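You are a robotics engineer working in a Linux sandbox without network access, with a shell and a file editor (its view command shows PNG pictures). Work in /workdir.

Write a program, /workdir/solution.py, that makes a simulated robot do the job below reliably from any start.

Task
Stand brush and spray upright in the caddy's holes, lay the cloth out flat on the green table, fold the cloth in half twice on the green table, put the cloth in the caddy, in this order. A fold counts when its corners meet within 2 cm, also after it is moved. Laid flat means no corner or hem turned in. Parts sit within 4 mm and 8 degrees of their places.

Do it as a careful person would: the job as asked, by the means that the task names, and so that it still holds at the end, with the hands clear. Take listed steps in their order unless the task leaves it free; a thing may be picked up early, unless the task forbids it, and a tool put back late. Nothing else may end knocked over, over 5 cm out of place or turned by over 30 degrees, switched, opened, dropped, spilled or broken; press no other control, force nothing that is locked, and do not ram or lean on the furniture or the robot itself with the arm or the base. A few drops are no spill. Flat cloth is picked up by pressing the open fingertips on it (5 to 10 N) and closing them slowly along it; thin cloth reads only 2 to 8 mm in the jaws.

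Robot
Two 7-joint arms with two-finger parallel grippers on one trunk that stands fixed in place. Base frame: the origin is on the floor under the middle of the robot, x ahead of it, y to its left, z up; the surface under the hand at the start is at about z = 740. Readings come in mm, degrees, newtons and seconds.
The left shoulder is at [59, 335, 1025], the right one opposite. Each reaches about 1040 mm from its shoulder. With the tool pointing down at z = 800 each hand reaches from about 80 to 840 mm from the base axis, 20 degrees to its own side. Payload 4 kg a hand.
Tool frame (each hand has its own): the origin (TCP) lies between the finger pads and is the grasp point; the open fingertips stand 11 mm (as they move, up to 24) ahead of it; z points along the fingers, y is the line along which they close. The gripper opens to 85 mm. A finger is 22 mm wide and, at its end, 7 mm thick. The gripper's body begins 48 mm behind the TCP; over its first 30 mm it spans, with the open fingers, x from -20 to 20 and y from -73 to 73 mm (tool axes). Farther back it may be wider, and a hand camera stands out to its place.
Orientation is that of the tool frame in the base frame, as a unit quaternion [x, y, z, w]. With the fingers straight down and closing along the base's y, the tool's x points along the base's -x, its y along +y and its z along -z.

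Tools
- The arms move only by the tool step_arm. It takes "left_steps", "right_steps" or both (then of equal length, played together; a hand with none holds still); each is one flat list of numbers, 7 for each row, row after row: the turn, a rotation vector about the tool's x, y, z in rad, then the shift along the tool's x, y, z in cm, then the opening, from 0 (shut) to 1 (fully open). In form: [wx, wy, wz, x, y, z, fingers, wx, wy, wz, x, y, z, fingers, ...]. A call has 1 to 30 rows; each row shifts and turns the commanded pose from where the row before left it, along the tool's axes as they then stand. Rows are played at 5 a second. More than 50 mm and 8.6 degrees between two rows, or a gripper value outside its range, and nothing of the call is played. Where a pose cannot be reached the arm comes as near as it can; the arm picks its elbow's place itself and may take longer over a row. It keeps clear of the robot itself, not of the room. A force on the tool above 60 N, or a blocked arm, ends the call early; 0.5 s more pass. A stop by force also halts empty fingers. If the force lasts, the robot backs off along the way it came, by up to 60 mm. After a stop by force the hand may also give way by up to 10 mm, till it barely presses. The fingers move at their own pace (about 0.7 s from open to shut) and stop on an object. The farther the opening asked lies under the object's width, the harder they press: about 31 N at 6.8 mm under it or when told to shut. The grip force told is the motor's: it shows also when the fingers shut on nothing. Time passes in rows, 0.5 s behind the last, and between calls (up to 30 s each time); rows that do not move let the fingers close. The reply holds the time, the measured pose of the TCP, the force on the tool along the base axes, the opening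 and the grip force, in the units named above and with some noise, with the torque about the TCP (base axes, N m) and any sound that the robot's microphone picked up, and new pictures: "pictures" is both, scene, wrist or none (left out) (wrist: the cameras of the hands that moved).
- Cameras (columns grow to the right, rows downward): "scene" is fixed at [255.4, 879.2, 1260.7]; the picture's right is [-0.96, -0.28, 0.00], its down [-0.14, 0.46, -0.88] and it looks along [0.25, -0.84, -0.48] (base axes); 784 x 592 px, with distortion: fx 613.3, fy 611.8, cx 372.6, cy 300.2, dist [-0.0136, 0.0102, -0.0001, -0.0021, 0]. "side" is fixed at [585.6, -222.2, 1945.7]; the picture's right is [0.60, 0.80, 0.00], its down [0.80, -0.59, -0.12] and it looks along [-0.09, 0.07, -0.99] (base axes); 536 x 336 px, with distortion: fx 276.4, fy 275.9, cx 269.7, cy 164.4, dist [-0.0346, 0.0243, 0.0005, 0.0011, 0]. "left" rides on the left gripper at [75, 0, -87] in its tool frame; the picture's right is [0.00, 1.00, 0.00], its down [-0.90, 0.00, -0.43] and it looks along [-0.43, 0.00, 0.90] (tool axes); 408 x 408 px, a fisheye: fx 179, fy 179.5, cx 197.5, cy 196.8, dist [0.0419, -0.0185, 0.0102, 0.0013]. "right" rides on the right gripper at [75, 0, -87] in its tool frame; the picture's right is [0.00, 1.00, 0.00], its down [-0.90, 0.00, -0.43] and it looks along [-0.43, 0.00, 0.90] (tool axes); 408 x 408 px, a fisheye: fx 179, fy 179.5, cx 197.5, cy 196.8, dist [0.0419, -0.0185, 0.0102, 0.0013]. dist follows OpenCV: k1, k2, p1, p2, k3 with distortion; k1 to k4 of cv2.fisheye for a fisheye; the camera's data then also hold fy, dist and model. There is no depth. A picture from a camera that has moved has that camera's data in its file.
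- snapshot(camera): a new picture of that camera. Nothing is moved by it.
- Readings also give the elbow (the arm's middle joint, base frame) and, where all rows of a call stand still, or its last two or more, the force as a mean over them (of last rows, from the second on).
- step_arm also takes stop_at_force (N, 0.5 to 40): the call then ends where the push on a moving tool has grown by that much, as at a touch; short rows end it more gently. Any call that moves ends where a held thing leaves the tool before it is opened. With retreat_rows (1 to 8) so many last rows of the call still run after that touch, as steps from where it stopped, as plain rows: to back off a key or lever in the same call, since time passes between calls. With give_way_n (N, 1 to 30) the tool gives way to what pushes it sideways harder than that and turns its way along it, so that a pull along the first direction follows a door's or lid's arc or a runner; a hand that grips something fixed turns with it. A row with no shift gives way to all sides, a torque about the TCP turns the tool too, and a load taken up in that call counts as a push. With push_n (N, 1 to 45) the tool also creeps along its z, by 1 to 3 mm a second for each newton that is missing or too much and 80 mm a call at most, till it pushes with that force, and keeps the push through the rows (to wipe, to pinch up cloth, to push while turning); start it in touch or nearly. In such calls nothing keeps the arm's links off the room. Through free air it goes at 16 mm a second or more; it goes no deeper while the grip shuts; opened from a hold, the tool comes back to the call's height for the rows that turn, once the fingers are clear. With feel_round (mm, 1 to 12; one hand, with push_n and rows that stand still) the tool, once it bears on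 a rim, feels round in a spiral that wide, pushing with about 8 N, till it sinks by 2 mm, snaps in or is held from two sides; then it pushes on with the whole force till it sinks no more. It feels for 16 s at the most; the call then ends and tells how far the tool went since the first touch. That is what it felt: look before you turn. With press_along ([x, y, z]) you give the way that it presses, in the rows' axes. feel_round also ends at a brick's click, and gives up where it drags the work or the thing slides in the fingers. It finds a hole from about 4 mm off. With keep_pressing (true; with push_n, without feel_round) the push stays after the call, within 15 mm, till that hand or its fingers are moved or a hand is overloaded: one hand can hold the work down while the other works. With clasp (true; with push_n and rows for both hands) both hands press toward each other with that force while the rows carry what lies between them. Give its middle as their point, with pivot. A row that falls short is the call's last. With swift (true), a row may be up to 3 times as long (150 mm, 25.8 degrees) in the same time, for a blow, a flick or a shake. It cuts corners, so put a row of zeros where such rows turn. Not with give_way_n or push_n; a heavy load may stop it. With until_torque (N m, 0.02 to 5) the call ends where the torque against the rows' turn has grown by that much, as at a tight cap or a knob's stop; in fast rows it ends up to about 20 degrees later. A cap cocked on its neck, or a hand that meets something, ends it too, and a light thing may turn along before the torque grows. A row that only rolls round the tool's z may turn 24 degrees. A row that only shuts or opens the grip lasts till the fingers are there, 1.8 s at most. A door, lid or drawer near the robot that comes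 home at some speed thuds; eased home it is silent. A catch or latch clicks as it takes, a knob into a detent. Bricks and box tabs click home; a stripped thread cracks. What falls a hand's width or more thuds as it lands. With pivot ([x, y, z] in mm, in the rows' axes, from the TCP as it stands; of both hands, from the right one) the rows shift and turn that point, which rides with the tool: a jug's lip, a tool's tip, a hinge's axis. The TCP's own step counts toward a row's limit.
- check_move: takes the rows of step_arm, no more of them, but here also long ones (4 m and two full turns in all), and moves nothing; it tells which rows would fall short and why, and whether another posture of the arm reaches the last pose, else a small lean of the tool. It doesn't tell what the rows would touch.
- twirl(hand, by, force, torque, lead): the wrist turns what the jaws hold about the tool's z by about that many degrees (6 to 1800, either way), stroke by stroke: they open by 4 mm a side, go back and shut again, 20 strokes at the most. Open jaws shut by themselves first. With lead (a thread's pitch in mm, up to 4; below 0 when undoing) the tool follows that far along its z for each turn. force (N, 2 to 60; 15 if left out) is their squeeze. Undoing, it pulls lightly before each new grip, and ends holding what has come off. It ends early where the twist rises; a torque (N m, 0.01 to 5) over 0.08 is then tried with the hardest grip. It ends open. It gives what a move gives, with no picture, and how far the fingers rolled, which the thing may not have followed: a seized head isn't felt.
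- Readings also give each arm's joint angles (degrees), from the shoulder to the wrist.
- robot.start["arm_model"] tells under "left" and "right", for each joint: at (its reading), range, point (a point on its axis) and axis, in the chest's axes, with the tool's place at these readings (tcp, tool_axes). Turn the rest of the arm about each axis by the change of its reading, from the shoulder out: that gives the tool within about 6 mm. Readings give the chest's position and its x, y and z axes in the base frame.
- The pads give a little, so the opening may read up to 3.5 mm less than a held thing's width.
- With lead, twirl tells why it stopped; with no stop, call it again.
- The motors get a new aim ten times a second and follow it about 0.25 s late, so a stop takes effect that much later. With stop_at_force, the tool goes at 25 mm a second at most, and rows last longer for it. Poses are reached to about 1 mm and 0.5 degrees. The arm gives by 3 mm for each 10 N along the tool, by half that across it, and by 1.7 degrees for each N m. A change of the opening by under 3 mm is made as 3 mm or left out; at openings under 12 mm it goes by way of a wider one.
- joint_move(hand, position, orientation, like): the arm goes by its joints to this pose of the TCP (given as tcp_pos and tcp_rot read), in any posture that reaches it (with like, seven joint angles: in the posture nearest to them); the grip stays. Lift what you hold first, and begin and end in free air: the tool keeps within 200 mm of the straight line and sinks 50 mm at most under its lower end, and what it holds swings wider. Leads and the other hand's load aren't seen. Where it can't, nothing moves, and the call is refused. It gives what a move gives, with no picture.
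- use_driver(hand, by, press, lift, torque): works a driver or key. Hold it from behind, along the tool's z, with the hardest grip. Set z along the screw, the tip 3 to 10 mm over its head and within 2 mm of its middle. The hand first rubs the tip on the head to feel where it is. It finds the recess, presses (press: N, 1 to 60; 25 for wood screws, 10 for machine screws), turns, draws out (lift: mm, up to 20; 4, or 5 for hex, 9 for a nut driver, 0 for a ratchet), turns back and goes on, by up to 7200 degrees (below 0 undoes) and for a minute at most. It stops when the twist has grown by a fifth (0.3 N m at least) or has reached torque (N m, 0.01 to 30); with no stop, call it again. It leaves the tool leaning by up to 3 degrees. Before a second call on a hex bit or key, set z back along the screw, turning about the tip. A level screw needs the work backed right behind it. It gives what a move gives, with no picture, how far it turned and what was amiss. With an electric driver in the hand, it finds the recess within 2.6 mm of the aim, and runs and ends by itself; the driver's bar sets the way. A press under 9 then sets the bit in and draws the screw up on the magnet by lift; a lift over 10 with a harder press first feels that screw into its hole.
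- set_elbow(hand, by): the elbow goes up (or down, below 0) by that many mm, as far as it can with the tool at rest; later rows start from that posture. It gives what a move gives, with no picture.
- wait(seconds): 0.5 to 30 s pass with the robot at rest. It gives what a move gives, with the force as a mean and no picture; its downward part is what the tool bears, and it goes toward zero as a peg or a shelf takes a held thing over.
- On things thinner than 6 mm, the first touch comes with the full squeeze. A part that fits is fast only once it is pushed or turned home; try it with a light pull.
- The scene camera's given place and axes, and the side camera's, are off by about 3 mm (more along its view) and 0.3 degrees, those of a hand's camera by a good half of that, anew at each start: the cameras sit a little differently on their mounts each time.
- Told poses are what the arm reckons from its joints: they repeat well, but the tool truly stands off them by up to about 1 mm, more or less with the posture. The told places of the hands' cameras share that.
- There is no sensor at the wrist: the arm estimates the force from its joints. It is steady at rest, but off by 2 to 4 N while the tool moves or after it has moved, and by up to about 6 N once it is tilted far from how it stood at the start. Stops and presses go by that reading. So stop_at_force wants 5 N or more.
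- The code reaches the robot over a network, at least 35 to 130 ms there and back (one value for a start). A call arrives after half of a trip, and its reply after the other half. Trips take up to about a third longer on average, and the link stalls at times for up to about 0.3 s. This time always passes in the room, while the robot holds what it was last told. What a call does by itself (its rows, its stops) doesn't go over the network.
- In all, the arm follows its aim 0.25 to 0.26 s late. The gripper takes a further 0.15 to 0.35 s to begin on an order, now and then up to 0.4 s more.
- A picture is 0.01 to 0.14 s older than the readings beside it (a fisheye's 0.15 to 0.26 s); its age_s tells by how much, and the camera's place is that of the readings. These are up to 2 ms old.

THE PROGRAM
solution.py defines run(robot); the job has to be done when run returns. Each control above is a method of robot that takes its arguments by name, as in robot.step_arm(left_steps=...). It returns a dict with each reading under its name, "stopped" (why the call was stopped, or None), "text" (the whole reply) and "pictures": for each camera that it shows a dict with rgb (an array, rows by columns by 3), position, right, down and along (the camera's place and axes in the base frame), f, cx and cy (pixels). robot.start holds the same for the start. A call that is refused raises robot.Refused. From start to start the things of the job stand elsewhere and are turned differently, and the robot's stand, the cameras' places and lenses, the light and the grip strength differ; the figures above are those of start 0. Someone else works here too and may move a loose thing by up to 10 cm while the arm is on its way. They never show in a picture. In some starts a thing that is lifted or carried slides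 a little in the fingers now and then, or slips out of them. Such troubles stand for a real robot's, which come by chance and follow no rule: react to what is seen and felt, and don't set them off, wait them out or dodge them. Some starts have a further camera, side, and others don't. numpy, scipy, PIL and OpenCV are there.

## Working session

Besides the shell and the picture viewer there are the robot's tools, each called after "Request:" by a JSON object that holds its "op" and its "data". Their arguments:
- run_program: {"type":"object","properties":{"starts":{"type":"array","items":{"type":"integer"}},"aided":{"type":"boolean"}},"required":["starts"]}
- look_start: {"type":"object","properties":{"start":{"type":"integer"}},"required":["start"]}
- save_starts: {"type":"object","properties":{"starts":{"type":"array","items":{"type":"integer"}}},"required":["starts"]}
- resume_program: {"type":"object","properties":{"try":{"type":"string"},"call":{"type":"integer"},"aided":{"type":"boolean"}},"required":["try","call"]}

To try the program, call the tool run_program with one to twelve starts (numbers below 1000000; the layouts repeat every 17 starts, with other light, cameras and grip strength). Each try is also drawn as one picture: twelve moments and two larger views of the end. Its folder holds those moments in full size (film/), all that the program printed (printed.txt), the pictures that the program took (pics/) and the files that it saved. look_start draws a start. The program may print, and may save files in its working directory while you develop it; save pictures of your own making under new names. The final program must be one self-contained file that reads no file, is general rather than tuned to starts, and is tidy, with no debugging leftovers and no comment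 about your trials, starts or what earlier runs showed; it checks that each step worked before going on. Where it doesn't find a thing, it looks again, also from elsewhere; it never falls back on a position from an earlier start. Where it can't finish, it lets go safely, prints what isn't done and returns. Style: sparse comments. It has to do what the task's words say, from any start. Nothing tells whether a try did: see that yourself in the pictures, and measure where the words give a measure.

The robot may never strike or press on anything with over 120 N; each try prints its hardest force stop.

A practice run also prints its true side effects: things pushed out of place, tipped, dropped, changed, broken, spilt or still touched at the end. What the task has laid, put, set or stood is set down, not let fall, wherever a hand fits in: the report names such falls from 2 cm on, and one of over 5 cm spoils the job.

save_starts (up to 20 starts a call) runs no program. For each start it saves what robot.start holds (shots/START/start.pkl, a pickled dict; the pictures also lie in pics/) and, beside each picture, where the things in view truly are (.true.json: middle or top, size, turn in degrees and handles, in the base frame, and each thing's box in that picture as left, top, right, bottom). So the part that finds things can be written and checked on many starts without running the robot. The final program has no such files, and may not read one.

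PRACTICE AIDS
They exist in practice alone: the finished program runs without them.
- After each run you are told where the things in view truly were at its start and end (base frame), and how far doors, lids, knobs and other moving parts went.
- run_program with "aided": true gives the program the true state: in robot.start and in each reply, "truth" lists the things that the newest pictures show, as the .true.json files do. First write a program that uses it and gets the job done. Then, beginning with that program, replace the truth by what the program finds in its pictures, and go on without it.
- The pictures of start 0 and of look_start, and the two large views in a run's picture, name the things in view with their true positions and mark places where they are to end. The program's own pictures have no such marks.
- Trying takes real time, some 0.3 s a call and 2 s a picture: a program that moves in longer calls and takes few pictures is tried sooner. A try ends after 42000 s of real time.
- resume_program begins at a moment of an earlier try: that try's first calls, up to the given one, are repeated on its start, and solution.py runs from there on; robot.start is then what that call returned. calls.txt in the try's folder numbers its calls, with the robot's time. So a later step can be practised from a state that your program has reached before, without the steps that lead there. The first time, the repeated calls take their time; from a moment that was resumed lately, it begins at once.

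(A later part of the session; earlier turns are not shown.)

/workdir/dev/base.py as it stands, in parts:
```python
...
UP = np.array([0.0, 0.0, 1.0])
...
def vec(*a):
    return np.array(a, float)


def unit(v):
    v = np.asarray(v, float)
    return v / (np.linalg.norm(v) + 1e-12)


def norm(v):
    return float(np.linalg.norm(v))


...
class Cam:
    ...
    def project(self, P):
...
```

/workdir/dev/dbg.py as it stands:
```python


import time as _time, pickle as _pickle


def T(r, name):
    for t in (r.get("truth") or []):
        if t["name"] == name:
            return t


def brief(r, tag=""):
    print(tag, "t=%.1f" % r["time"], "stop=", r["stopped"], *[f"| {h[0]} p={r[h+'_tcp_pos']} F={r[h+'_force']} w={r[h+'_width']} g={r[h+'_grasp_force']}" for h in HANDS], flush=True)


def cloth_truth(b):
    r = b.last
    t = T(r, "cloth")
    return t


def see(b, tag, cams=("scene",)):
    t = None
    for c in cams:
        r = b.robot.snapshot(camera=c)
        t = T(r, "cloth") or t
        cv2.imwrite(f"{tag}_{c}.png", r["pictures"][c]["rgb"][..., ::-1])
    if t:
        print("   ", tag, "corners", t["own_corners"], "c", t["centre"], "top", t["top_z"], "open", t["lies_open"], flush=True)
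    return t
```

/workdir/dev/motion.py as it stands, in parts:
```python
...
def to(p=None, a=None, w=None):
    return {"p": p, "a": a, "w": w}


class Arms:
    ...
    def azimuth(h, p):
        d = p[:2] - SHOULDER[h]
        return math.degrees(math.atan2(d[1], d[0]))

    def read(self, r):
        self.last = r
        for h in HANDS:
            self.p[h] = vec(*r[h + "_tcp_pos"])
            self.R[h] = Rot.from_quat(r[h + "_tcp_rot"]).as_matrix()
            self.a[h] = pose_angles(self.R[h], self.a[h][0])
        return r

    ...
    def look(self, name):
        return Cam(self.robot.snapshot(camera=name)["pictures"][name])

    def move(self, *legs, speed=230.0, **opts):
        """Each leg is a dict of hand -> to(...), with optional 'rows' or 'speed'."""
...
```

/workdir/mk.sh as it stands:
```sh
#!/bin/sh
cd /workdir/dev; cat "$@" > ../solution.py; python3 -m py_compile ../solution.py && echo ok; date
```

View /tmp/m0.png

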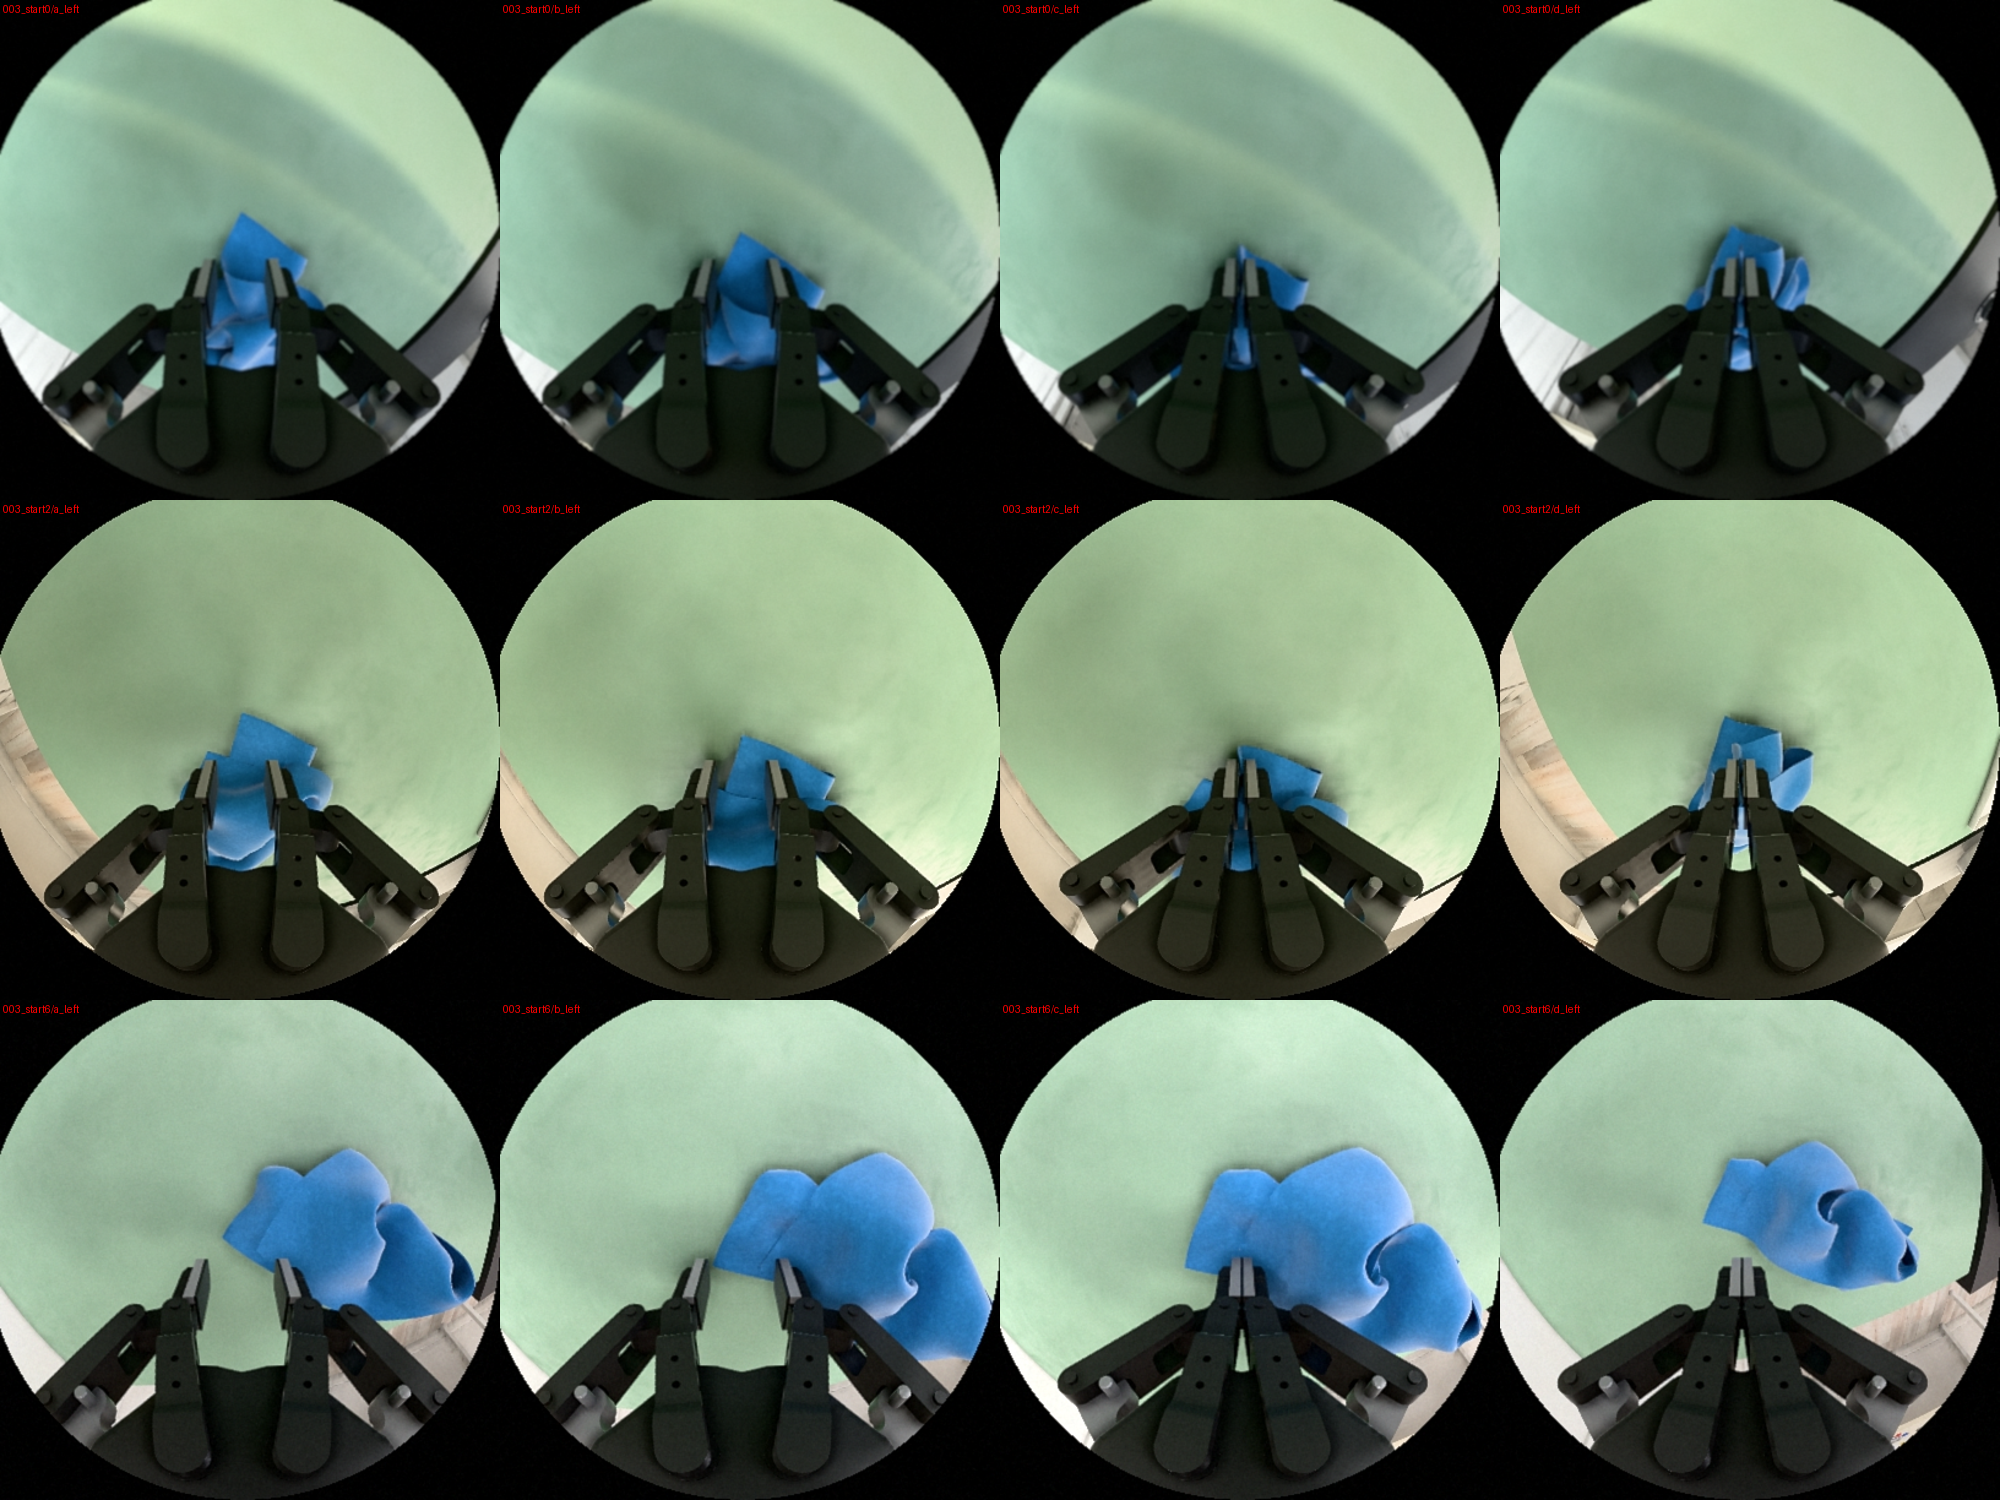

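View /tmp/m1.png

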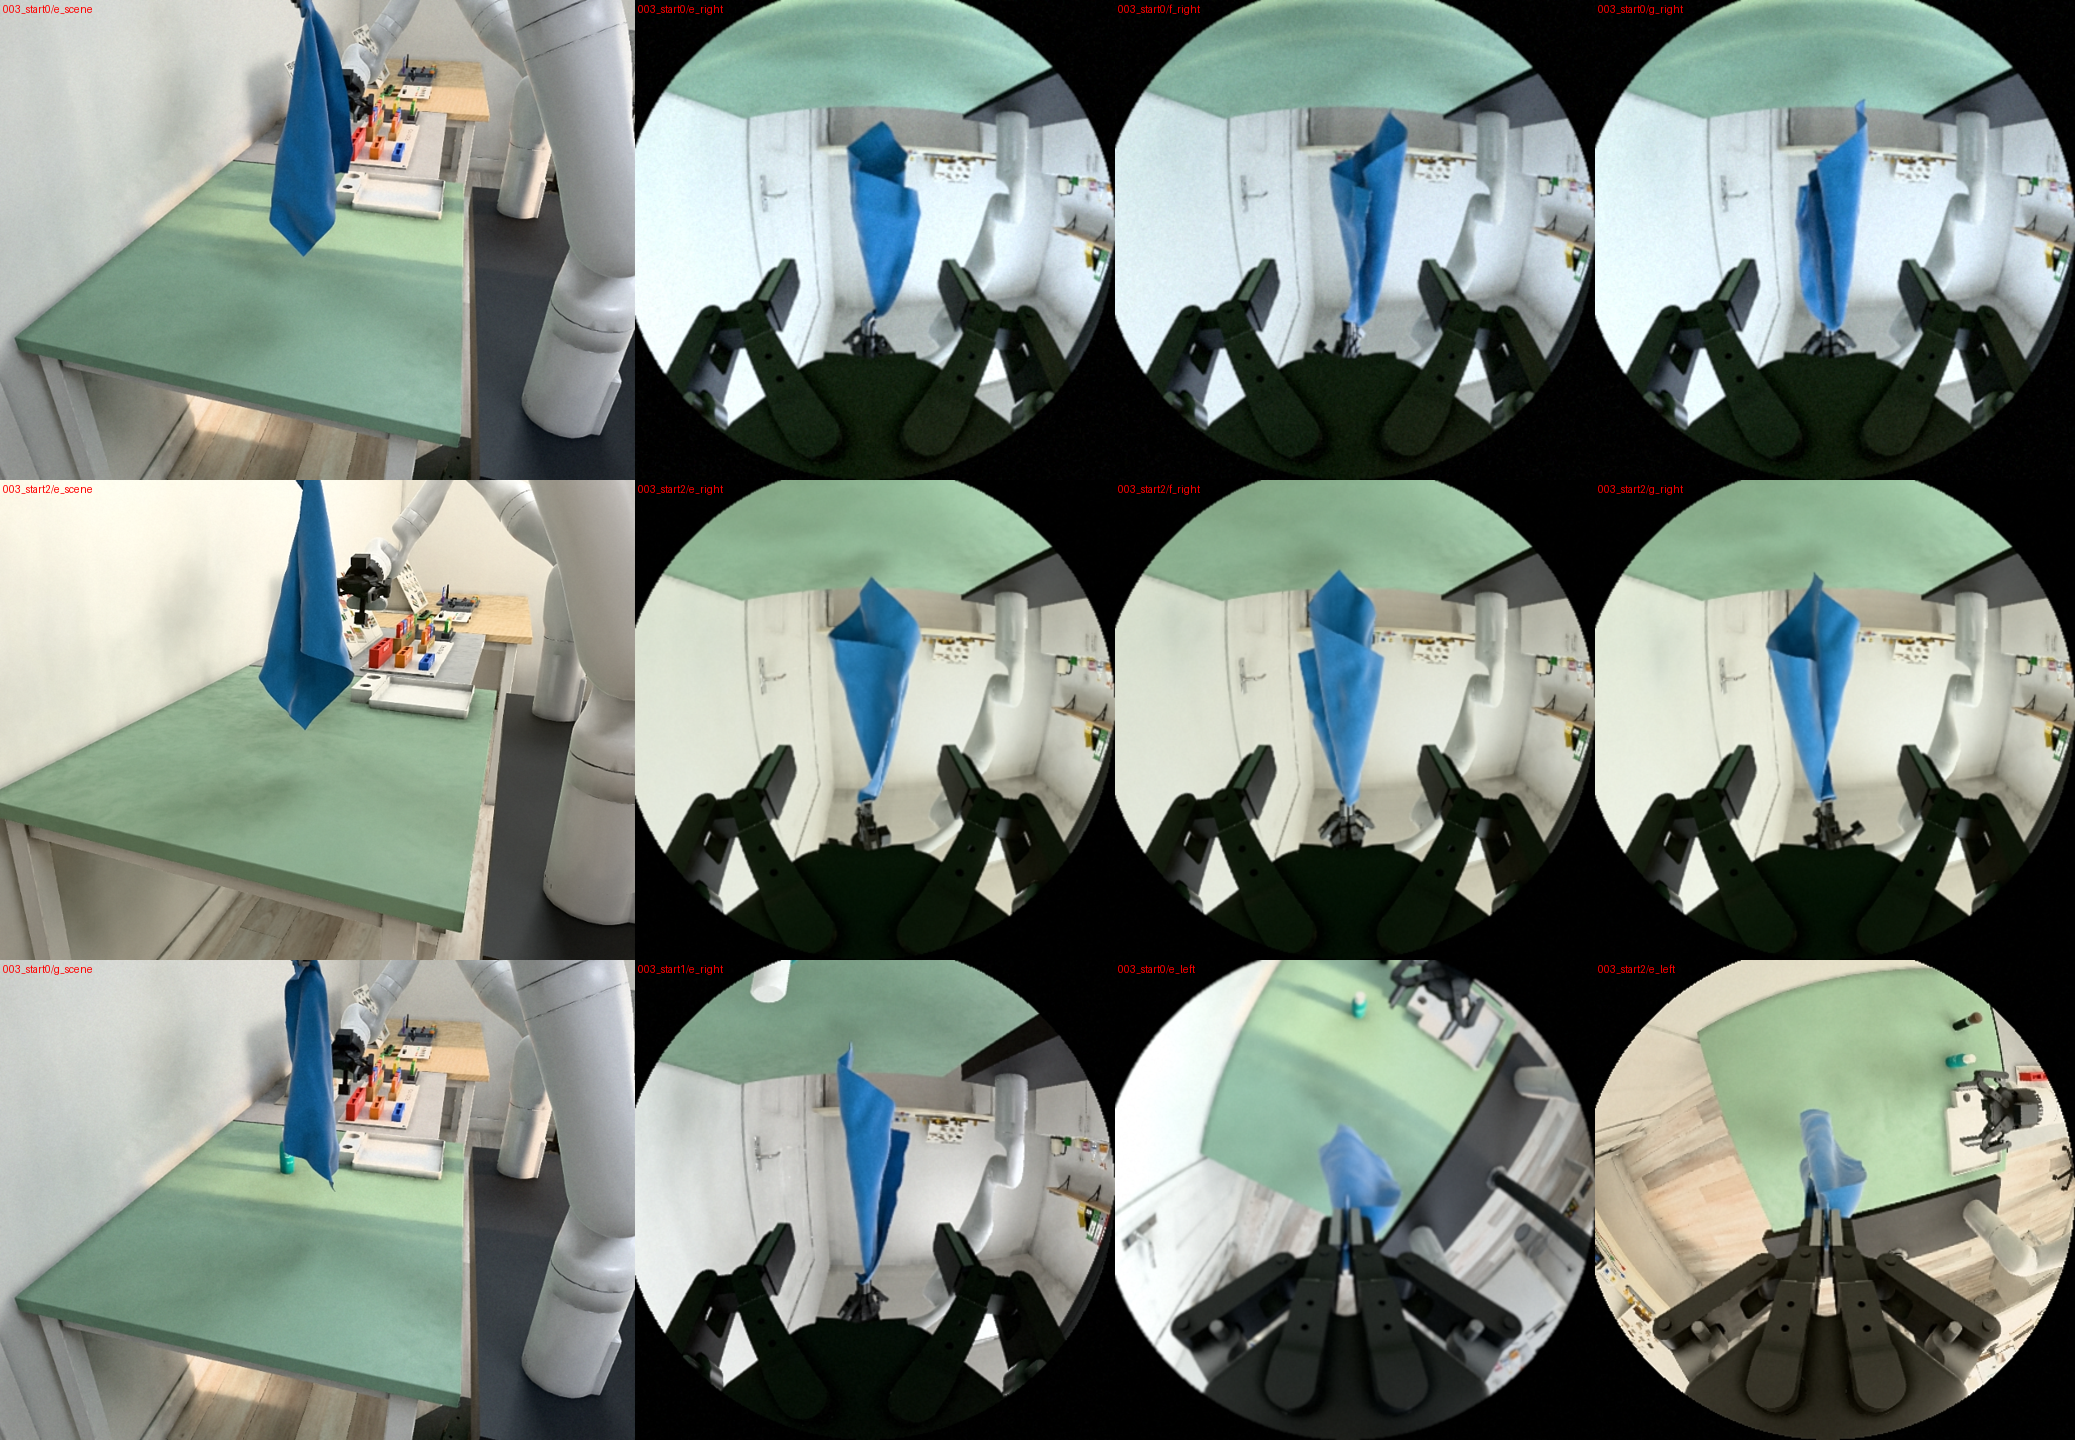

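```bash
cd /workdir; which gcc cc clang g++; cat runs/003_start2/calls.txt | head -8; cat > dev/exp_col.py <<'E'
import sys,pickle,json,glob
exec(open('/workdir/dev/base.py').read())
def top(cam,x0,x1,y0,y1,z=741,res=1.0):
    X,Y=np.meshgrid(np.arange(x0,x1,res),np.arange(y0,y1,res),indexing='ij')
    uv=cam.project(np.stack([X,Y,np.full_like(X,z)],-1)).astype(np.float32)
    return cv2.remap(cam.rgb,uv[...,0],uv[...,1],cv2.INTER_LINEAR)
for s in range(17):
    d=pickle.load(open(f'/workdir/shots/{s}/start.pkl','rb'))
    T={}
    for f in glob.glob(f'/workdir/shots/{s}/pics/*.true.json'):
        for t in json.load(open(f))['things']: T[t['name']]=t
    out=[]
    for c in ('left','scene'):
        cam=Cam(d['pictures'][c])
        cc=T['cloth']['centre']
        im=top(cam,cc[0]-20,cc[0]+20,cc[1]-20,cc[1]+20,765).reshape(-1,3).astype(float)
        tb=top(cam,cc[0]+130,cc[0]+160,cc[1]-20,cc[1]+20,740).reshape(-1,3).astype(float)
        sp=T['screen spray']['centre']; uv=cam.project(vec(sp[0],sp[1],765)).round().astype(int)
        spc=cam.rgb[np.clip(uv[1],0,cam.h-1),np.clip(uv[0],0,cam.w-1)]
        out.append(f"{c} cloth {np.median(im,0).astype(int)} table {np.median(tb,0).astype(int)} spray {spc}")
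    print(s,*out, d['pictures']['left']['f'],d['pictures']['left']['cx'])
E
python3 dev/exp_col.py
```

```text
1 5.6 s step_arm
2 5.7 s snapshot
3 6.5 s step_arm
4 7.5 s step_arm
5 7.6 s snapshot
6 16.8 s step_arm
7 16.9 s snapshot
8 18.3 s step_arm
0 left cloth [ 53 136 209] table [140 180 158] spray [ 49 211 193] scene cloth [ 91 140 192] table [118 150 130] spray [ 20 164 146] 179.0 197.5
1 left cloth [ 61 145 220] table [151 179 151] spray [ 20 135 130] scene cloth [ 44  81 123] table [ 97 120 104] spray [ 5 92 93] 179.0 197.5
2 left cloth [ 49 123 172] table [142 170 132] spray [  4 112 100] scene cloth [ 42 110 161] table [133 162 132] spray [  5 108 102] 179.0 197.5
3 left cloth [ 88 172 241] table [181 219 180] spray [ 19 163 152] scene cloth [ 22  93 141] table [152 182 155] spray [  6 119 112] 179.0 197.5
4 left cloth [ 73 154 225] table [154 187 156] spray [  7 137 133] scene cloth [ 82 143 204] table [141 167 143] spray [  1 122 120] 179.0 197.5
5 left cloth [ 44 124 193] table [161 198 171] spray [ 13 146 146] scene cloth [ 3 36 68] table [123 158 138] spray [  2 121 121] 179.0 197.5
6 left cloth [ 69 141 207] table [158 189 159] spray [ 25 131 127] scene cloth [ 19  72 114] table [119 147 126] spray [ 27 118 118] 179.0 197.5
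7 left cloth [ 71 149 217] table [172 213 180] spray [ 10 154 152] scene cloth [ 42 100 160] table [121 156 143] spray [  4 100 105] 179.0 197.5
8 left cloth [ 67 166 249] table [165 206 173] spray [ 14 140 136] scene cloth [ 46 101 148] table [102 128 105] spray [18 95 89] 179.0 197.5
9 left cloth [ 73 141 208] table [135 166 139] spray [ 20 121 118] scene cloth [ 60 110 156] table [115 138 114] spray [  8 112 113] 179.0 197.5
10 left cloth [ 63 151 225] table [184 221 187] spray [ 16 135 130] scene cloth [ 7 35 63] table [114 146 125] spray [ 24 106 103] 179.0 197.5
11 left cloth [ 55 135 209] table [133 177 156] spray [ 35 146 146] scene cloth [ 39 110 168] table [125 168 146] spray [  2 113 113] 179.0 197.5
12 left cloth [ 24  97 156] table [128 167 148] spray [ 18 120 124] scene cloth [ 34 113 174] table [129 168 148] spray [  8 117 115] 179.0 197.5
13 left cloth [ 55 148 223] table [140 182 153] spray [ 38 156 150] scene cloth [ 56  97 134] table [135 163 132] spray [  6 115 108] 179.0 197.5
14 left cloth [ 41 113 177] table [138 169 147] spray [  6 108 108] scene cloth [ 73 114 158] table [114 137 113] spray [ 13 121 120] 179.0 197.5
15 left cloth [ 58 141 208] table [167 195 162] spray [ 27 162 150] scene cloth [ 60 129 189] table [160 187 159] spray [  7 127 122] 179.0 197.5
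16 left cloth [ 20  72 109] table [149 174 139] spray [  9 123 118] scene cloth [26 60 92] table [107 130 106] spray [ 56 132 126] 179.0 197.5which: no gcc in (/usr/local/sbin:/usr/local/bin:/usr/sbin:/usr/bin:/sbin:/bin)
which: no cc in (/usr/local/sbin:/usr/local/bin:/usr/sbin:/usr/bin:/sbin:/bin)
which: no clang in (/usr/local/sbin:/usr/local/bin:/usr/sbin:/usr/bin:/sbin:/bin)
which: no g++ in (/usr/local/sbin:/usr/local/bin:/usr/sbin:/usr/bin:/sbin:/bin)
```

```bash
cd /workdir; cat > dev/t3.py <<'E'


ZT = 740.0


def top(cam, box, z, res=1.0):
    X, Y = np.meshgrid(np.arange(box[0], box[1], res), np.arange(box[2], box[3], res), indexing="ij")
    uv = cam.project(np.stack([X, Y, np.full_like(X, z)], -1)).astype(np.float32)
    return cv2.remap(cam.rgb, uv[..., 0], uv[..., 1], cv2.INTER_LINEAR)


def blue(im):
    f = im.astype(np.float32)
    s = f.sum(-1) + 30
    return np.minimum((f[..., 2] - f[..., 1]) / s, (f[..., 2] - f[..., 0]) / s - 0.04)


def outline(cam, box, tag):
    im = top(cam, box, ZT + 1.5)
    m = (cv2.GaussianBlur(blue(im), (0, 0), 1.0) > 0.045).astype(np.uint8)
    cs, _ = cv2.findContours(m, cv2.RETR_EXTERNAL, cv2.CHAIN_APPROX_NONE)
    c = max(cs, key=cv2.contourArea)[:, 0, ::-1].astype(float) + (box[0], box[2])
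    cv2.imwrite(tag + "_top.png", im[::-1, ::-1, ::-1])
    s = np.r_[0, np.cumsum(np.linalg.norm(np.diff(np.r_[c, c[:1]], axis=0), axis=1))]
    t = np.arange(0, s[-1], 1.0)
    return np.stack([np.interp(t, s, np.r_[c[:, k], c[0, k]]) for k in (0, 1)], -1)


def corner_at(c, i):
    n = len(c)
    ds, ps = [], []
    for sg in (1, -1):
        q = c[(i + sg * np.arange(6, 36)) % n]
        m = q.mean(0)
        d = np.linalg.svd(q - m)[2][0]
        ds.append(d * np.sign(d @ (q[-1] - q[0]))); ps.append(m)
    ang = math.degrees(math.acos(np.clip(ds[0] @ ds[1], -1, 1)))
    tipp = c[i]
    if 50 < ang < 130:
        k = np.linalg.solve(np.array([ds[0], -ds[1]]).T, ps[1] - ps[0])
        q = ps[0] + k[0] * ds[0]
        if norm(q - tipp) < 10:
            tipp = q
    return tipp, ds, ang


def heading(d):
    return math.degrees(math.atan2(d[1], d[0]))


def P(xy, z):
    return vec(xy[0], xy[1], z)


def fit_yaw(b, h, yaw, xy):
    lo = b.azimuth(h, vec(*xy[:2], 0)) + 0
    return lo + (yaw - lo) % 360


def pinch(b, grips, W=30, tag=""):
    r = b.move({h: to(P(g, ZT + 70), y, W) for h, (g, y) in grips.items()}, {h: to(P(g, ZT + 29)) for h, (g, y) in grips.items()})
    r = b.move(*[{h: to(w=w) for h in grips} for w in (W, W, W)], push_n=7); brief(r, tag + " press")
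    r = b.move(*[{h: to(w=w) for h in grips} for w in (W - 6, W - 12, W - 17, 0, 0, 0)], push_n=7); brief(r, tag + " pinch")


def run(robot):
    import os
    k = int(os.getcwd().split("start")[-1])
    b = Arms(robot)
    t0 = _time.time()
    t = T(robot.start, "cloth")
    tb = T(robot.start, "green table")["top"]
    box = (tb[0] - 345, tb[0] + 345, tb[1] - 440, tb[1] + 440)
    xw, yw = tb[0] - 345 + 270, tb[1] + 128
    cam = Cam(robot.start["pictures"]["left"])
    c = outline(cam, box, "s0")
    i = np.argmin(np.linalg.norm(c - t["own_corners"][0][:2], axis=1))
    tipp, ds, ang = corner_at(c, i)
    d = unit(ds[0] + ds[1])
    print("corner", tipp, ang, t["own_corners"][0])
    g = tipp + 24 * d
    b.move({"right": to(vec(xw, yw - 330, 1020), 90)})
    pinch(b, {"left": (g, fit_yaw(b, "left", heading(d), g))}, tag="A")
    r = b.move({"left": to(P(g, ZT + 150))}, {"left": to(vec(xw, yw + 50, ZT + 470), (270, -40))}, {"left": to(vec(xw, yw - 130, ZT + 450)), "right": to(vec(xw - 100, yw - 420, 1020)), "speed": 150}); brief(r, "lift")
    see(b, "a")
    r = b.move({"left": to(vec(xw, yw + 190, ZT + 90), (270, -30))}, {"left": to(vec(xw, yw + 260, ZT + 45))}, {"right": to(vec(xw, yw - 30, ZT + 200), 90)}, speed=200); brief(r, "laid")
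    t = see(b, "b")
    c = outline(b.look("right"), box, "s1")
    i = np.argmax(np.linalg.norm(c - b.p["left"][:2], axis=1))
    tipp, ds, ang = corner_at(c, i)
    print("corner C", tipp, ang, "len", norm(tipp - b.p["left"][:2]))
    d = unit(ds[0] + ds[1])
    # offset along the edge on the far (+x) or near side
    side = 1 if k % 2 else -1
    e, e2 = (ds[0], ds[1]) if (ds[0][0] - ds[1][0]) * side > 0 else (ds[1], ds[0])
    off = 50
    g = tipp + off * e + 16 * d
    pinch(b, {"right": (g, fit_yaw(b, "right", heading(d), g))}, tag="C")
    see(b, "c")
    span = math.hypot(300 - 17, 300 - off - 23) - 22
    zt = ZT + 290
    r = b.move({"right": to(P(g, ZT + 60))}, {"left": to(vec(xw + 100, yw + span / 2 - 20, zt), (270, -20)), "right": to(vec(xw + 100, yw - span / 2 + 20, zt), (90, -20))},
               {"left": to(vec(xw + 100, yw + span / 2, zt)), "right": to(vec(xw + 100, yw - span / 2, zt)), "rows": 4}, {"rows": 3}); brief(r, "tent")
    see(b, "d")
    r = b.move({"left": to(vec(xw - 80, yw + span / 2, ZT + 70)), "right": to(vec(xw - 80, yw - span / 2, ZT + 70))},
               {"left": to(vec(xw - 150, yw + span / 2, ZT + 32)), "right": to(vec(xw - 150, yw - span / 2, ZT + 32))}, speed=170); brief(r, "tri")
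    r = b.move({"right": to(w=30), "rows": 3}, {"right": to(b.p["right"] + UP * 60)}, {"right": to(vec(xw + 20, yw - 40, ZT + 260), 150, 85)}); brief(r, "tri")
    t = see(b, "e")
    c = outline(b.look("right"), box, "s2")
    print("real", _time.time() - t0)
E
./mk.sh base.py motion.py dbg.py t3.py
```

```text
ok
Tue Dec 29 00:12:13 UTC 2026
```

Request:
{"op": "run_program", "data": {"starts": [2,4,5,6,7,8,10,13,14,16,19,21], "aided": true}}

```text
start 2: the program ran to its end; ended at 53 s after 19 calls; force stops 0; side effects: sc cloth is still touched; picture: runs/004_start2/film.png
truly, at the start (base frame, mm): dusting brush middle [691.0, -322.0, 797.0], turned 106.0 degrees; screen spray middle [584.0, -273.0, 796.0], turned -128.0 degrees; cloth middle [497.0, 200.0, 756.0], its own corners [[593.0, 173.0, 742.0], [503.0, 159.0, 741.0], [396.0, 245.0, 741.0], [568.0, 209.0, 741.0]], 18% lying open; green table top [535.0, -40.0, 740.0], turned -90.0 degrees; caddy top [345.0, -330.0, 744.0], turned -90.0 degrees; spam tile middle [500.0, -798.0, 811.0], turned -90.0 degrees; fake review tile middle [425.0, -829.0, 789.0], turned -90.0 degrees; caddy middle [370.0, -330.0, 757.0], turned -90.0 degrees; complaint tile middle [500.0, -860.0, 811.0], turned -90.0 degrees; spam tile middle [425.0, -891.0, 789.0], turned -90.0 degrees
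truly, at the end (base frame, mm): dusting brush middle [691.0, -322.0, 797.0], turned 106.0 degrees; screen spray middle [584.0, -273.0, 796.0], turned -128.0 degrees; cloth middle [362.0, 69.0, 746.0], its own corners [[308.0, 276.0, 754.0], [500.0, 58.0, 743.0], [317.0, -133.0, 743.0], [380.0, 5.0, 741.0]], 44% lying open; green table top [535.0, -40.0, 740.0], turned -90.0 degrees; caddy top [345.0, -330.0, 744.0], turned -90.0 degrees
corner [590.01034065 172.25340006] 80.23386971404886 [593.0, 173.0, 742.0]
A press t=11.4 stop= None | l p=[566.8, 168.3, 766.7] F=[-1.6, 0.9, 6.8] w=29.6 g=0.2 | r p=[459.5, -242.9, 1020.9] F=[-0.7, 1.6, -1.3] w=85.1 g=0.0
A pinch t=18.8 stop= None | l p=[567.8, 168.3, 767.7] F=[-0.7, 1.9, 7.0] w=4.9 g=5.8 | r p=[459.4, -242.9, 1020.9] F=[-0.7, 1.6, -1.3] w=85.1 g=0.2
lift t=24.7 stop= None | l p=[458.4, -40.9, 1186.9] F=[0.0, 0.7, -0.1] w=2.3 g=29.8 | r p=[360.5, -331.6, 1018.8] F=[-1.4, 1.9, 1.3] w=85.1 g=0.1
    a corners [[456.0, -30.0, 1164.0], [527.0, -82.0, 908.0], [478.0, -66.0, 768.0], [415.0, -31.0, 908.0]] c [462.0, -71.0, 974.0] top 1181.0 open 0.1
laid t=30.8 stop= None | l p=[458.5, 350.0, 786.7] F=[0.1, -0.2, -0.1] w=2.3 g=29.8 | r p=[459.2, 59.0, 939.9] F=[-0.9, 1.4, 0.4] w=85.1 g=0.0
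    b corners [[457.0, 364.0, 766.0], [508.0, 99.0, 741.0], [441.0, -49.0, 744.0], [399.0, 125.0, 741.0]] c [457.0, 146.0, 750.0] top 776.0 open 0.41
corner C [443.31397623 -48.84152947] 85.57954131656078 len 399.130531210269
C press t=33.9 stop= None | l p=[458.5, 349.8, 786.7] F=[0.1, -0.1, -0.3] w=2.3 g=30.2 | r p=[421.2, 11.2, 765.0] F=[-1.5, 1.4, 6.1] w=30.8 g=0.6
C pinch t=41.2 stop= None | l p=[458.5, 349.8, 786.7] F=[0.1, -0.1, -0.3] w=2.3 g=29.8 | r p=[422.1, 11.6, 765.5] F=[-0.7, 1.5, 7.1] w=4.2 g=3.0
    c corners [[457.0, 364.0, 766.0], [507.0, 99.0, 741.0], [429.0, -46.0, 743.0], [397.0, 130.0, 741.0]] c [455.0, 147.0, 750.0] top 777.0 open 0.39
tent t=44.9 stop= None | l p=[560.6, 256.9, 1029.2] F=[-0.3, -0.8, -0.4] w=2.3 g=30.4 | r p=[558.3, -84.2, 1026.9] F=[-0.8, 2.8, -0.7] w=2.3 g=29.2
    d corners [[559.0, 274.0, 1012.0], [592.0, 54.0, 809.0], [579.0, -117.0, 972.0], [555.0, 3.0, 904.0]] c [561.0, 66.0, 945.0] top 1016.0 open 0.22
tri t=48.1 stop= None | l p=[309.6, 258.1, 771.4] F=[-0.4, 0.6, -0.9] w=2.3 g=30.1 | r p=[308.4, -82.4, 773.0] F=[0.9, 3.7, -1.3] w=2.3 g=30.1
tri t=52.3 stop= None | l p=[309.8, 257.8, 771.4] F=[-1.1, 1.2, -1.0] w=2.3 g=29.5 | r p=[480.8, 47.7, 999.1] F=[-0.6, 0.7, -0.7] w=85.1 g=0.1
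    e corners [[308.0, 276.0, 754.0], [500.0, 58.0, 743.0], [317.0, -133.0, 743.0], [380.0, 5.0, 741.0]] c [362.0, 69.0, 746.0] top 769.0 open 0.44
real 514.5354177951813

start 4: the program ran to its end; ended at 52 s after 20 calls; force stops 0; side effects: sc cloth is still touched; picture: runs/004_start4/film.png
truly, at the start (base frame, mm): dusting brush middle [684.0, -301.0, 797.0], turned -130.0 degrees; screen spray middle [658.0, -238.0, 796.0], turned 8.0 degrees; cloth middle [482.0, 248.0, 760.0], its own corners [[551.0, 153.0, 741.0], [495.0, 221.0, 741.0], [380.0, 277.0, 741.0], [525.0, 204.0, 772.0]], 19% lying open; green table top [585.0, -40.0, 740.0], turned -90.0 degrees; caddy top [395.0, -330.0, 744.0], turned -90.0 degrees; caddy middle [420.0, -330.0, 757.0], turned -90.0 degrees
truly, at the end (base frame, mm): dusting brush middle [684.0, -301.0, 797.0], turned -130.0 degrees; screen spray middle [658.0, -238.0, 796.0], turned 8.0 degrees; cloth middle [416.0, 76.0, 745.0], its own corners [[353.0, 273.0, 741.0], [590.0, 103.0, 749.0], [397.0, -136.0, 741.0], [470.0, 26.0, 753.0]], 63% lying open; green table top [585.0, -40.0, 740.0], turned -90.0 degrees; caddy top [395.0, -330.0, 744.0], turned -90.0 degrees
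corner [546.39240174 154.        ] 88.13568296757107 [551.0, 153.0, 741.0]
A press t=14.1 stop= None | l p=[529.1, 170.4, 766.7] F=[-2.5, 0.3, 3.9] w=30.4 g=0.2 | r p=[510.0, -241.8, 1018.9] F=[-1.9, -0.1, -0.9] w=85.2 g=0.0
A pinch t=22.0 stop= None | l p=[530.5, 170.9, 766.9] F=[-0.9, 0.0, 7.3] w=5.2 g=4.8 | r p=[509.9, -241.8, 1018.9] F=[-1.7, 0.0, -0.8] w=85.2 g=0.1
lift t=28.4 stop= None | l p=[510.2, -40.6, 1186.5] F=[-2.1, -1.0, -2.0] w=2.4 g=20.7 | r p=[409.4, -332.2, 1019.8] F=[0.0, -0.2, -0.1] w=85.2 g=0.1
    a corners [[509.0, -39.0, 1149.0], [536.0, -73.0, 919.0], [496.0, -86.0, 783.0], [518.0, -155.0, 948.0]] c [507.0, -92.0, 993.0] top 1182.0 open 0.08
laid t=34.3 stop= None | l p=[511.2, 347.0, 784.1] F=[-2.3, -0.4, -1.6] w=2.4 g=20.2 | r p=[510.1, 58.8, 938.4] F=[-1.1, -0.3, 0.3] w=85.2 g=0.1
    b corners [[510.0, 356.0, 747.0], [568.0, 116.0, 741.0], [468.0, -40.0, 741.0], [562.0, 85.0, 761.0]] c [521.0, 154.0, 748.0] top 782.0 open 0.52
corner C [467.02100807 -38.77993468] 86.74418379629675 len 388.30135375744504
C press t=37.3 stop= None | l p=[511.0, 347.0, 784.1] F=[-3.0, 0.2, -1.3] w=2.4 g=20.4 | r p=[449.0, 22.5, 764.7] F=[-1.6, -0.9, 8.3] w=30.4 g=0.3
C pinch t=40.5 stop= None | l p=[511.0, 346.9, 784.1] F=[-3.1, -0.1, -0.7] w=2.4 g=20.9 | r p=[449.4, 22.6, 765.3] F=[-0.3, -1.4, 7.9] w=2.4 g=20.6
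    c corners [[510.0, 356.0, 747.0], [568.0, 116.0, 741.0], [453.0, -35.0, 741.0], [560.0, 83.0, 757.0]] c [519.0, 153.0, 748.0] top 782.0 open 0.51
tent t=44.1 stop= None | l p=[610.9, 259.0, 1029.7] F=[-2.3, -0.5, -0.5] w=2.4 g=20.9 | r p=[609.8, -82.6, 1026.0] F=[-0.8, 0.0, 0.8] w=2.0 g=20.9
    d corners [[609.0, 274.0, 995.0], [627.0, 104.0, 776.0], [611.0, -119.0, 964.0], [670.0, 18.0, 910.0]] c [612.0, 76.0, 939.0] top 1020.0 open 0.26
tri t=47.3 stop= None | l p=[359.8, 259.6, 771.8] F=[-1.7, -0.6, 0.5] w=2.4 g=20.7 | r p=[359.2, -83.2, 773.0] F=[-1.4, -1.0, 0.9] w=2.0 g=20.5
tri t=51.4 stop= None | l p=[360.2, 259.5, 771.9] F=[-2.0, 1.2, 0.6] w=2.4 g=20.6 | r p=[531.3, 48.5, 998.9] F=[-1.5, -0.6, -0.3] w=85.2 g=0.1
    e corners [[353.0, 273.0, 741.0], [590.0, 103.0, 749.0], [397.0, -136.0, 741.0], [470.0, 26.0, 753.0]] c [416.0, 76.0, 745.0] top 770.0 open 0.63
real 538.9546523094177

start 5: the program ran to its end; ended at 55 s after 20 calls; force stops 0; side effects: sc cloth is still touched; picture: runs/004_start5/film.png
truly, at the start (base frame, mm): dusting brush middle [592.0, -371.0, 797.0], turned -52.0 degrees; screen spray middle [670.0, -396.0, 796.0], turned -154.0 degrees; cloth middle [345.0, 129.0, 759.0], its own corners [[454.0, 98.0, 741.0], [362.0, 95.0, 741.0], [263.0, 104.0, 741.0], [406.0, 128.0, 770.0]], 21% lying open; green table top [535.0, -140.0, 740.0], turned -90.0 degrees; caddy top [345.0, -430.0, 744.0], turned -90.0 degrees; caddy middle [370.0, -430.0, 757.0], turned -90.0 degrees
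truly, at the end (base frame, mm): dusting brush middle [592.0, -371.0, 797.0], turned -52.0 degrees; screen spray middle [670.0, -396.0, 796.0], turned -154.0 degrees; cloth middle [431.0, 127.0, 753.0], its own corners [[310.0, 179.0, 751.0], [470.0, 167.0, 770.0], [511.0, 70.0, 741.0], [512.0, 89.0, 752.0]], 22% lying open; green table top [535.0, -140.0, 740.0], turned -90.0 degrees; caddy top [345.0, -430.0, 744.0], turned -90.0 degrees
corner [455.19908337  95.59401436] 73.08589221328947 [454.0, 98.0, 741.0]
A press t=15.8 stop= None | l p=[431.2, 95.0, 766.0] F=[1.2, -1.1, 6.5] w=29.6 g=0.2 | r p=[459.1, -342.2, 1018.4] F=[0.9, -0.2, 1.2] w=85.2 g=0.0
A pinch t=23.6 stop= None | l p=[431.6, 95.2, 766.9] F=[1.4, -0.5, 6.8] w=3.6 g=4.7 | r p=[459.1, -342.2, 1018.4] F=[1.0, -0.1, 1.2] w=85.2 g=0.1
lift t=29.7 stop= None | l p=[459.2, -144.8, 1185.7] F=[0.8, -0.6, 0.1] w=2.4 g=42.5 | r p=[360.4, -431.7, 1020.1] F=[0.9, -1.3, -0.6] w=85.2 g=0.0
    a corners [[459.0, -133.0, 1159.0], [495.0, -134.0, 1012.0], [440.0, -144.0, 827.0], [474.0, -237.0, 951.0]] c [452.0, -185.0, 1028.0] top 1194.0 open 0.09
laid t=36.6 stop= None | l p=[460.3, 248.6, 784.4] F=[0.2, -0.5, 0.4] w=2.4 g=42.6 | r p=[461.2, -43.0, 940.0] F=[1.3, -0.6, 1.1] w=85.2 g=0.1
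    b corners [[459.0, 264.0, 760.0], [507.0, 138.0, 741.0], [435.0, -30.0, 741.0], [457.0, -16.0, 767.0]] c [452.0, 94.0, 756.0] top 790.0 open 0.3
corner C [413.51083812 -40.75192553] 129.17739417763124 len 293.11049533798365
C press t=40.1 stop= None | l p=[460.2, 248.7, 784.5] F=[-0.4, -0.4, 1.0] w=2.4 g=43.1 | r p=[471.7, -31.6, 767.1] F=[-1.2, -0.4, 8.0] w=29.9 g=0.8
C pinch t=42.5 stop= None | l p=[460.3, 248.6, 784.5] F=[-0.4, -0.3, 1.0] w=2.4 g=42.9 | r p=[471.3, -30.5, 767.5] F=[-0.4, -0.1, 6.6] w=0.0 g=33.7
    c corners [[459.0, 264.0, 760.0], [507.0, 138.0, 741.0], [460.0, -42.0, 740.0], [469.0, -21.0, 744.0]] c [456.0, 90.0, 755.0] top 790.0 open 0.31
tent t=46.9 stop= None | l p=[559.7, 158.4, 1030.3] F=[-0.6, -1.4, -0.1] w=2.4 g=42.5 | r p=[559.8, -181.7, 1025.6] F=[0.7, -1.7, -0.1] w=0.0 g=33.8
    d corners [[559.0, 178.0, 1009.0], [557.0, 168.0, 845.0], [532.0, 66.0, 741.0], [555.0, 77.0, 777.0]] c [550.0, 122.0, 866.0] top 1031.0 open 0.1
tri t=50.1 stop= None | l p=[310.5, 159.1, 771.8] F=[1.4, -0.3, 0.2] w=2.4 g=42.4 | r p=[309.2, -180.0, 771.9] F=[2.2, 0.5, -0.1] w=0.0 g=33.8
tri t=54.3 stop= None | l p=[311.0, 158.9, 772.0] F=[1.2, -0.1, 0.4] w=2.4 g=42.9 | r p=[480.5, -52.2, 1000.7] F=[-0.8, -1.6, 0.6] w=85.2 g=0.0
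    e corners [[310.0, 179.0, 751.0], [470.0, 167.0, 770.0], [511.0, 70.0, 741.0], [512.0, 89.0, 752.0]] c [431.0, 127.0, 753.0] top 781.0 open 0.22
real 581.3072414398193

start 6: the program ran to its end; ended at 56 s after 20 calls; force stops 0; side effects: sc cloth is still touched; picture: runs/004_start6/film.png
truly, at the start (base frame, mm): dusting brush middle [609.0, -377.0, 797.0], turned 64.0 degrees; screen spray middle [476.0, -473.0, 796.0], turned -97.0 degrees; cloth middle [410.0, 244.0, 764.0], its own corners [[509.0, 207.0, 741.0], [426.0, 222.0, 741.0], [315.0, 273.0, 744.0], [485.0, 215.0, 763.0]], 16% lying open; green table top [535.0, -40.0, 740.0], turned -90.0 degrees; caddy top [345.0, -330.0, 744.0], turned -90.0 degrees; caddy middle [370.0, -330.0, 757.0], turned -90.0 degrees
truly, at the end (base frame, mm): dusting brush middle [609.0, -377.0, 797.0], turned 64.0 degrees; screen spray middle [476.0, -473.0, 796.0], turned -97.0 degrees; cloth middle [344.0, 108.0, 750.0], its own corners [[298.0, 268.0, 741.0], [428.0, 185.0, 747.0], [342.0, -106.0, 741.0], [379.0, 141.0, 758.0]], 35% lying open; green table top [535.0, -40.0, 740.0], turned -90.0 degrees; caddy top [345.0, -330.0, 744.0], turned -90.0 degrees
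corner [507.46055656 204.67299704] 89.10159476614697 [509.0, 207.0, 741.0]
A press t=15.6 stop= None | l p=[483.8, 209.9, 765.7] F=[-1.4, -1.2, 1.8] w=28.4 g=0.2 | r p=[459.8, -242.0, 1019.9] F=[-1.0, -0.7, 0.3] w=85.1 g=0.1
A pinch t=22.6 stop= None | l p=[484.2, 209.6, 766.0] F=[-0.6, -0.1, 6.6] w=4.0 g=9.8 | r p=[459.7, -242.0, 1019.9] F=[-1.0, -0.7, 0.3] w=85.1 g=0.0
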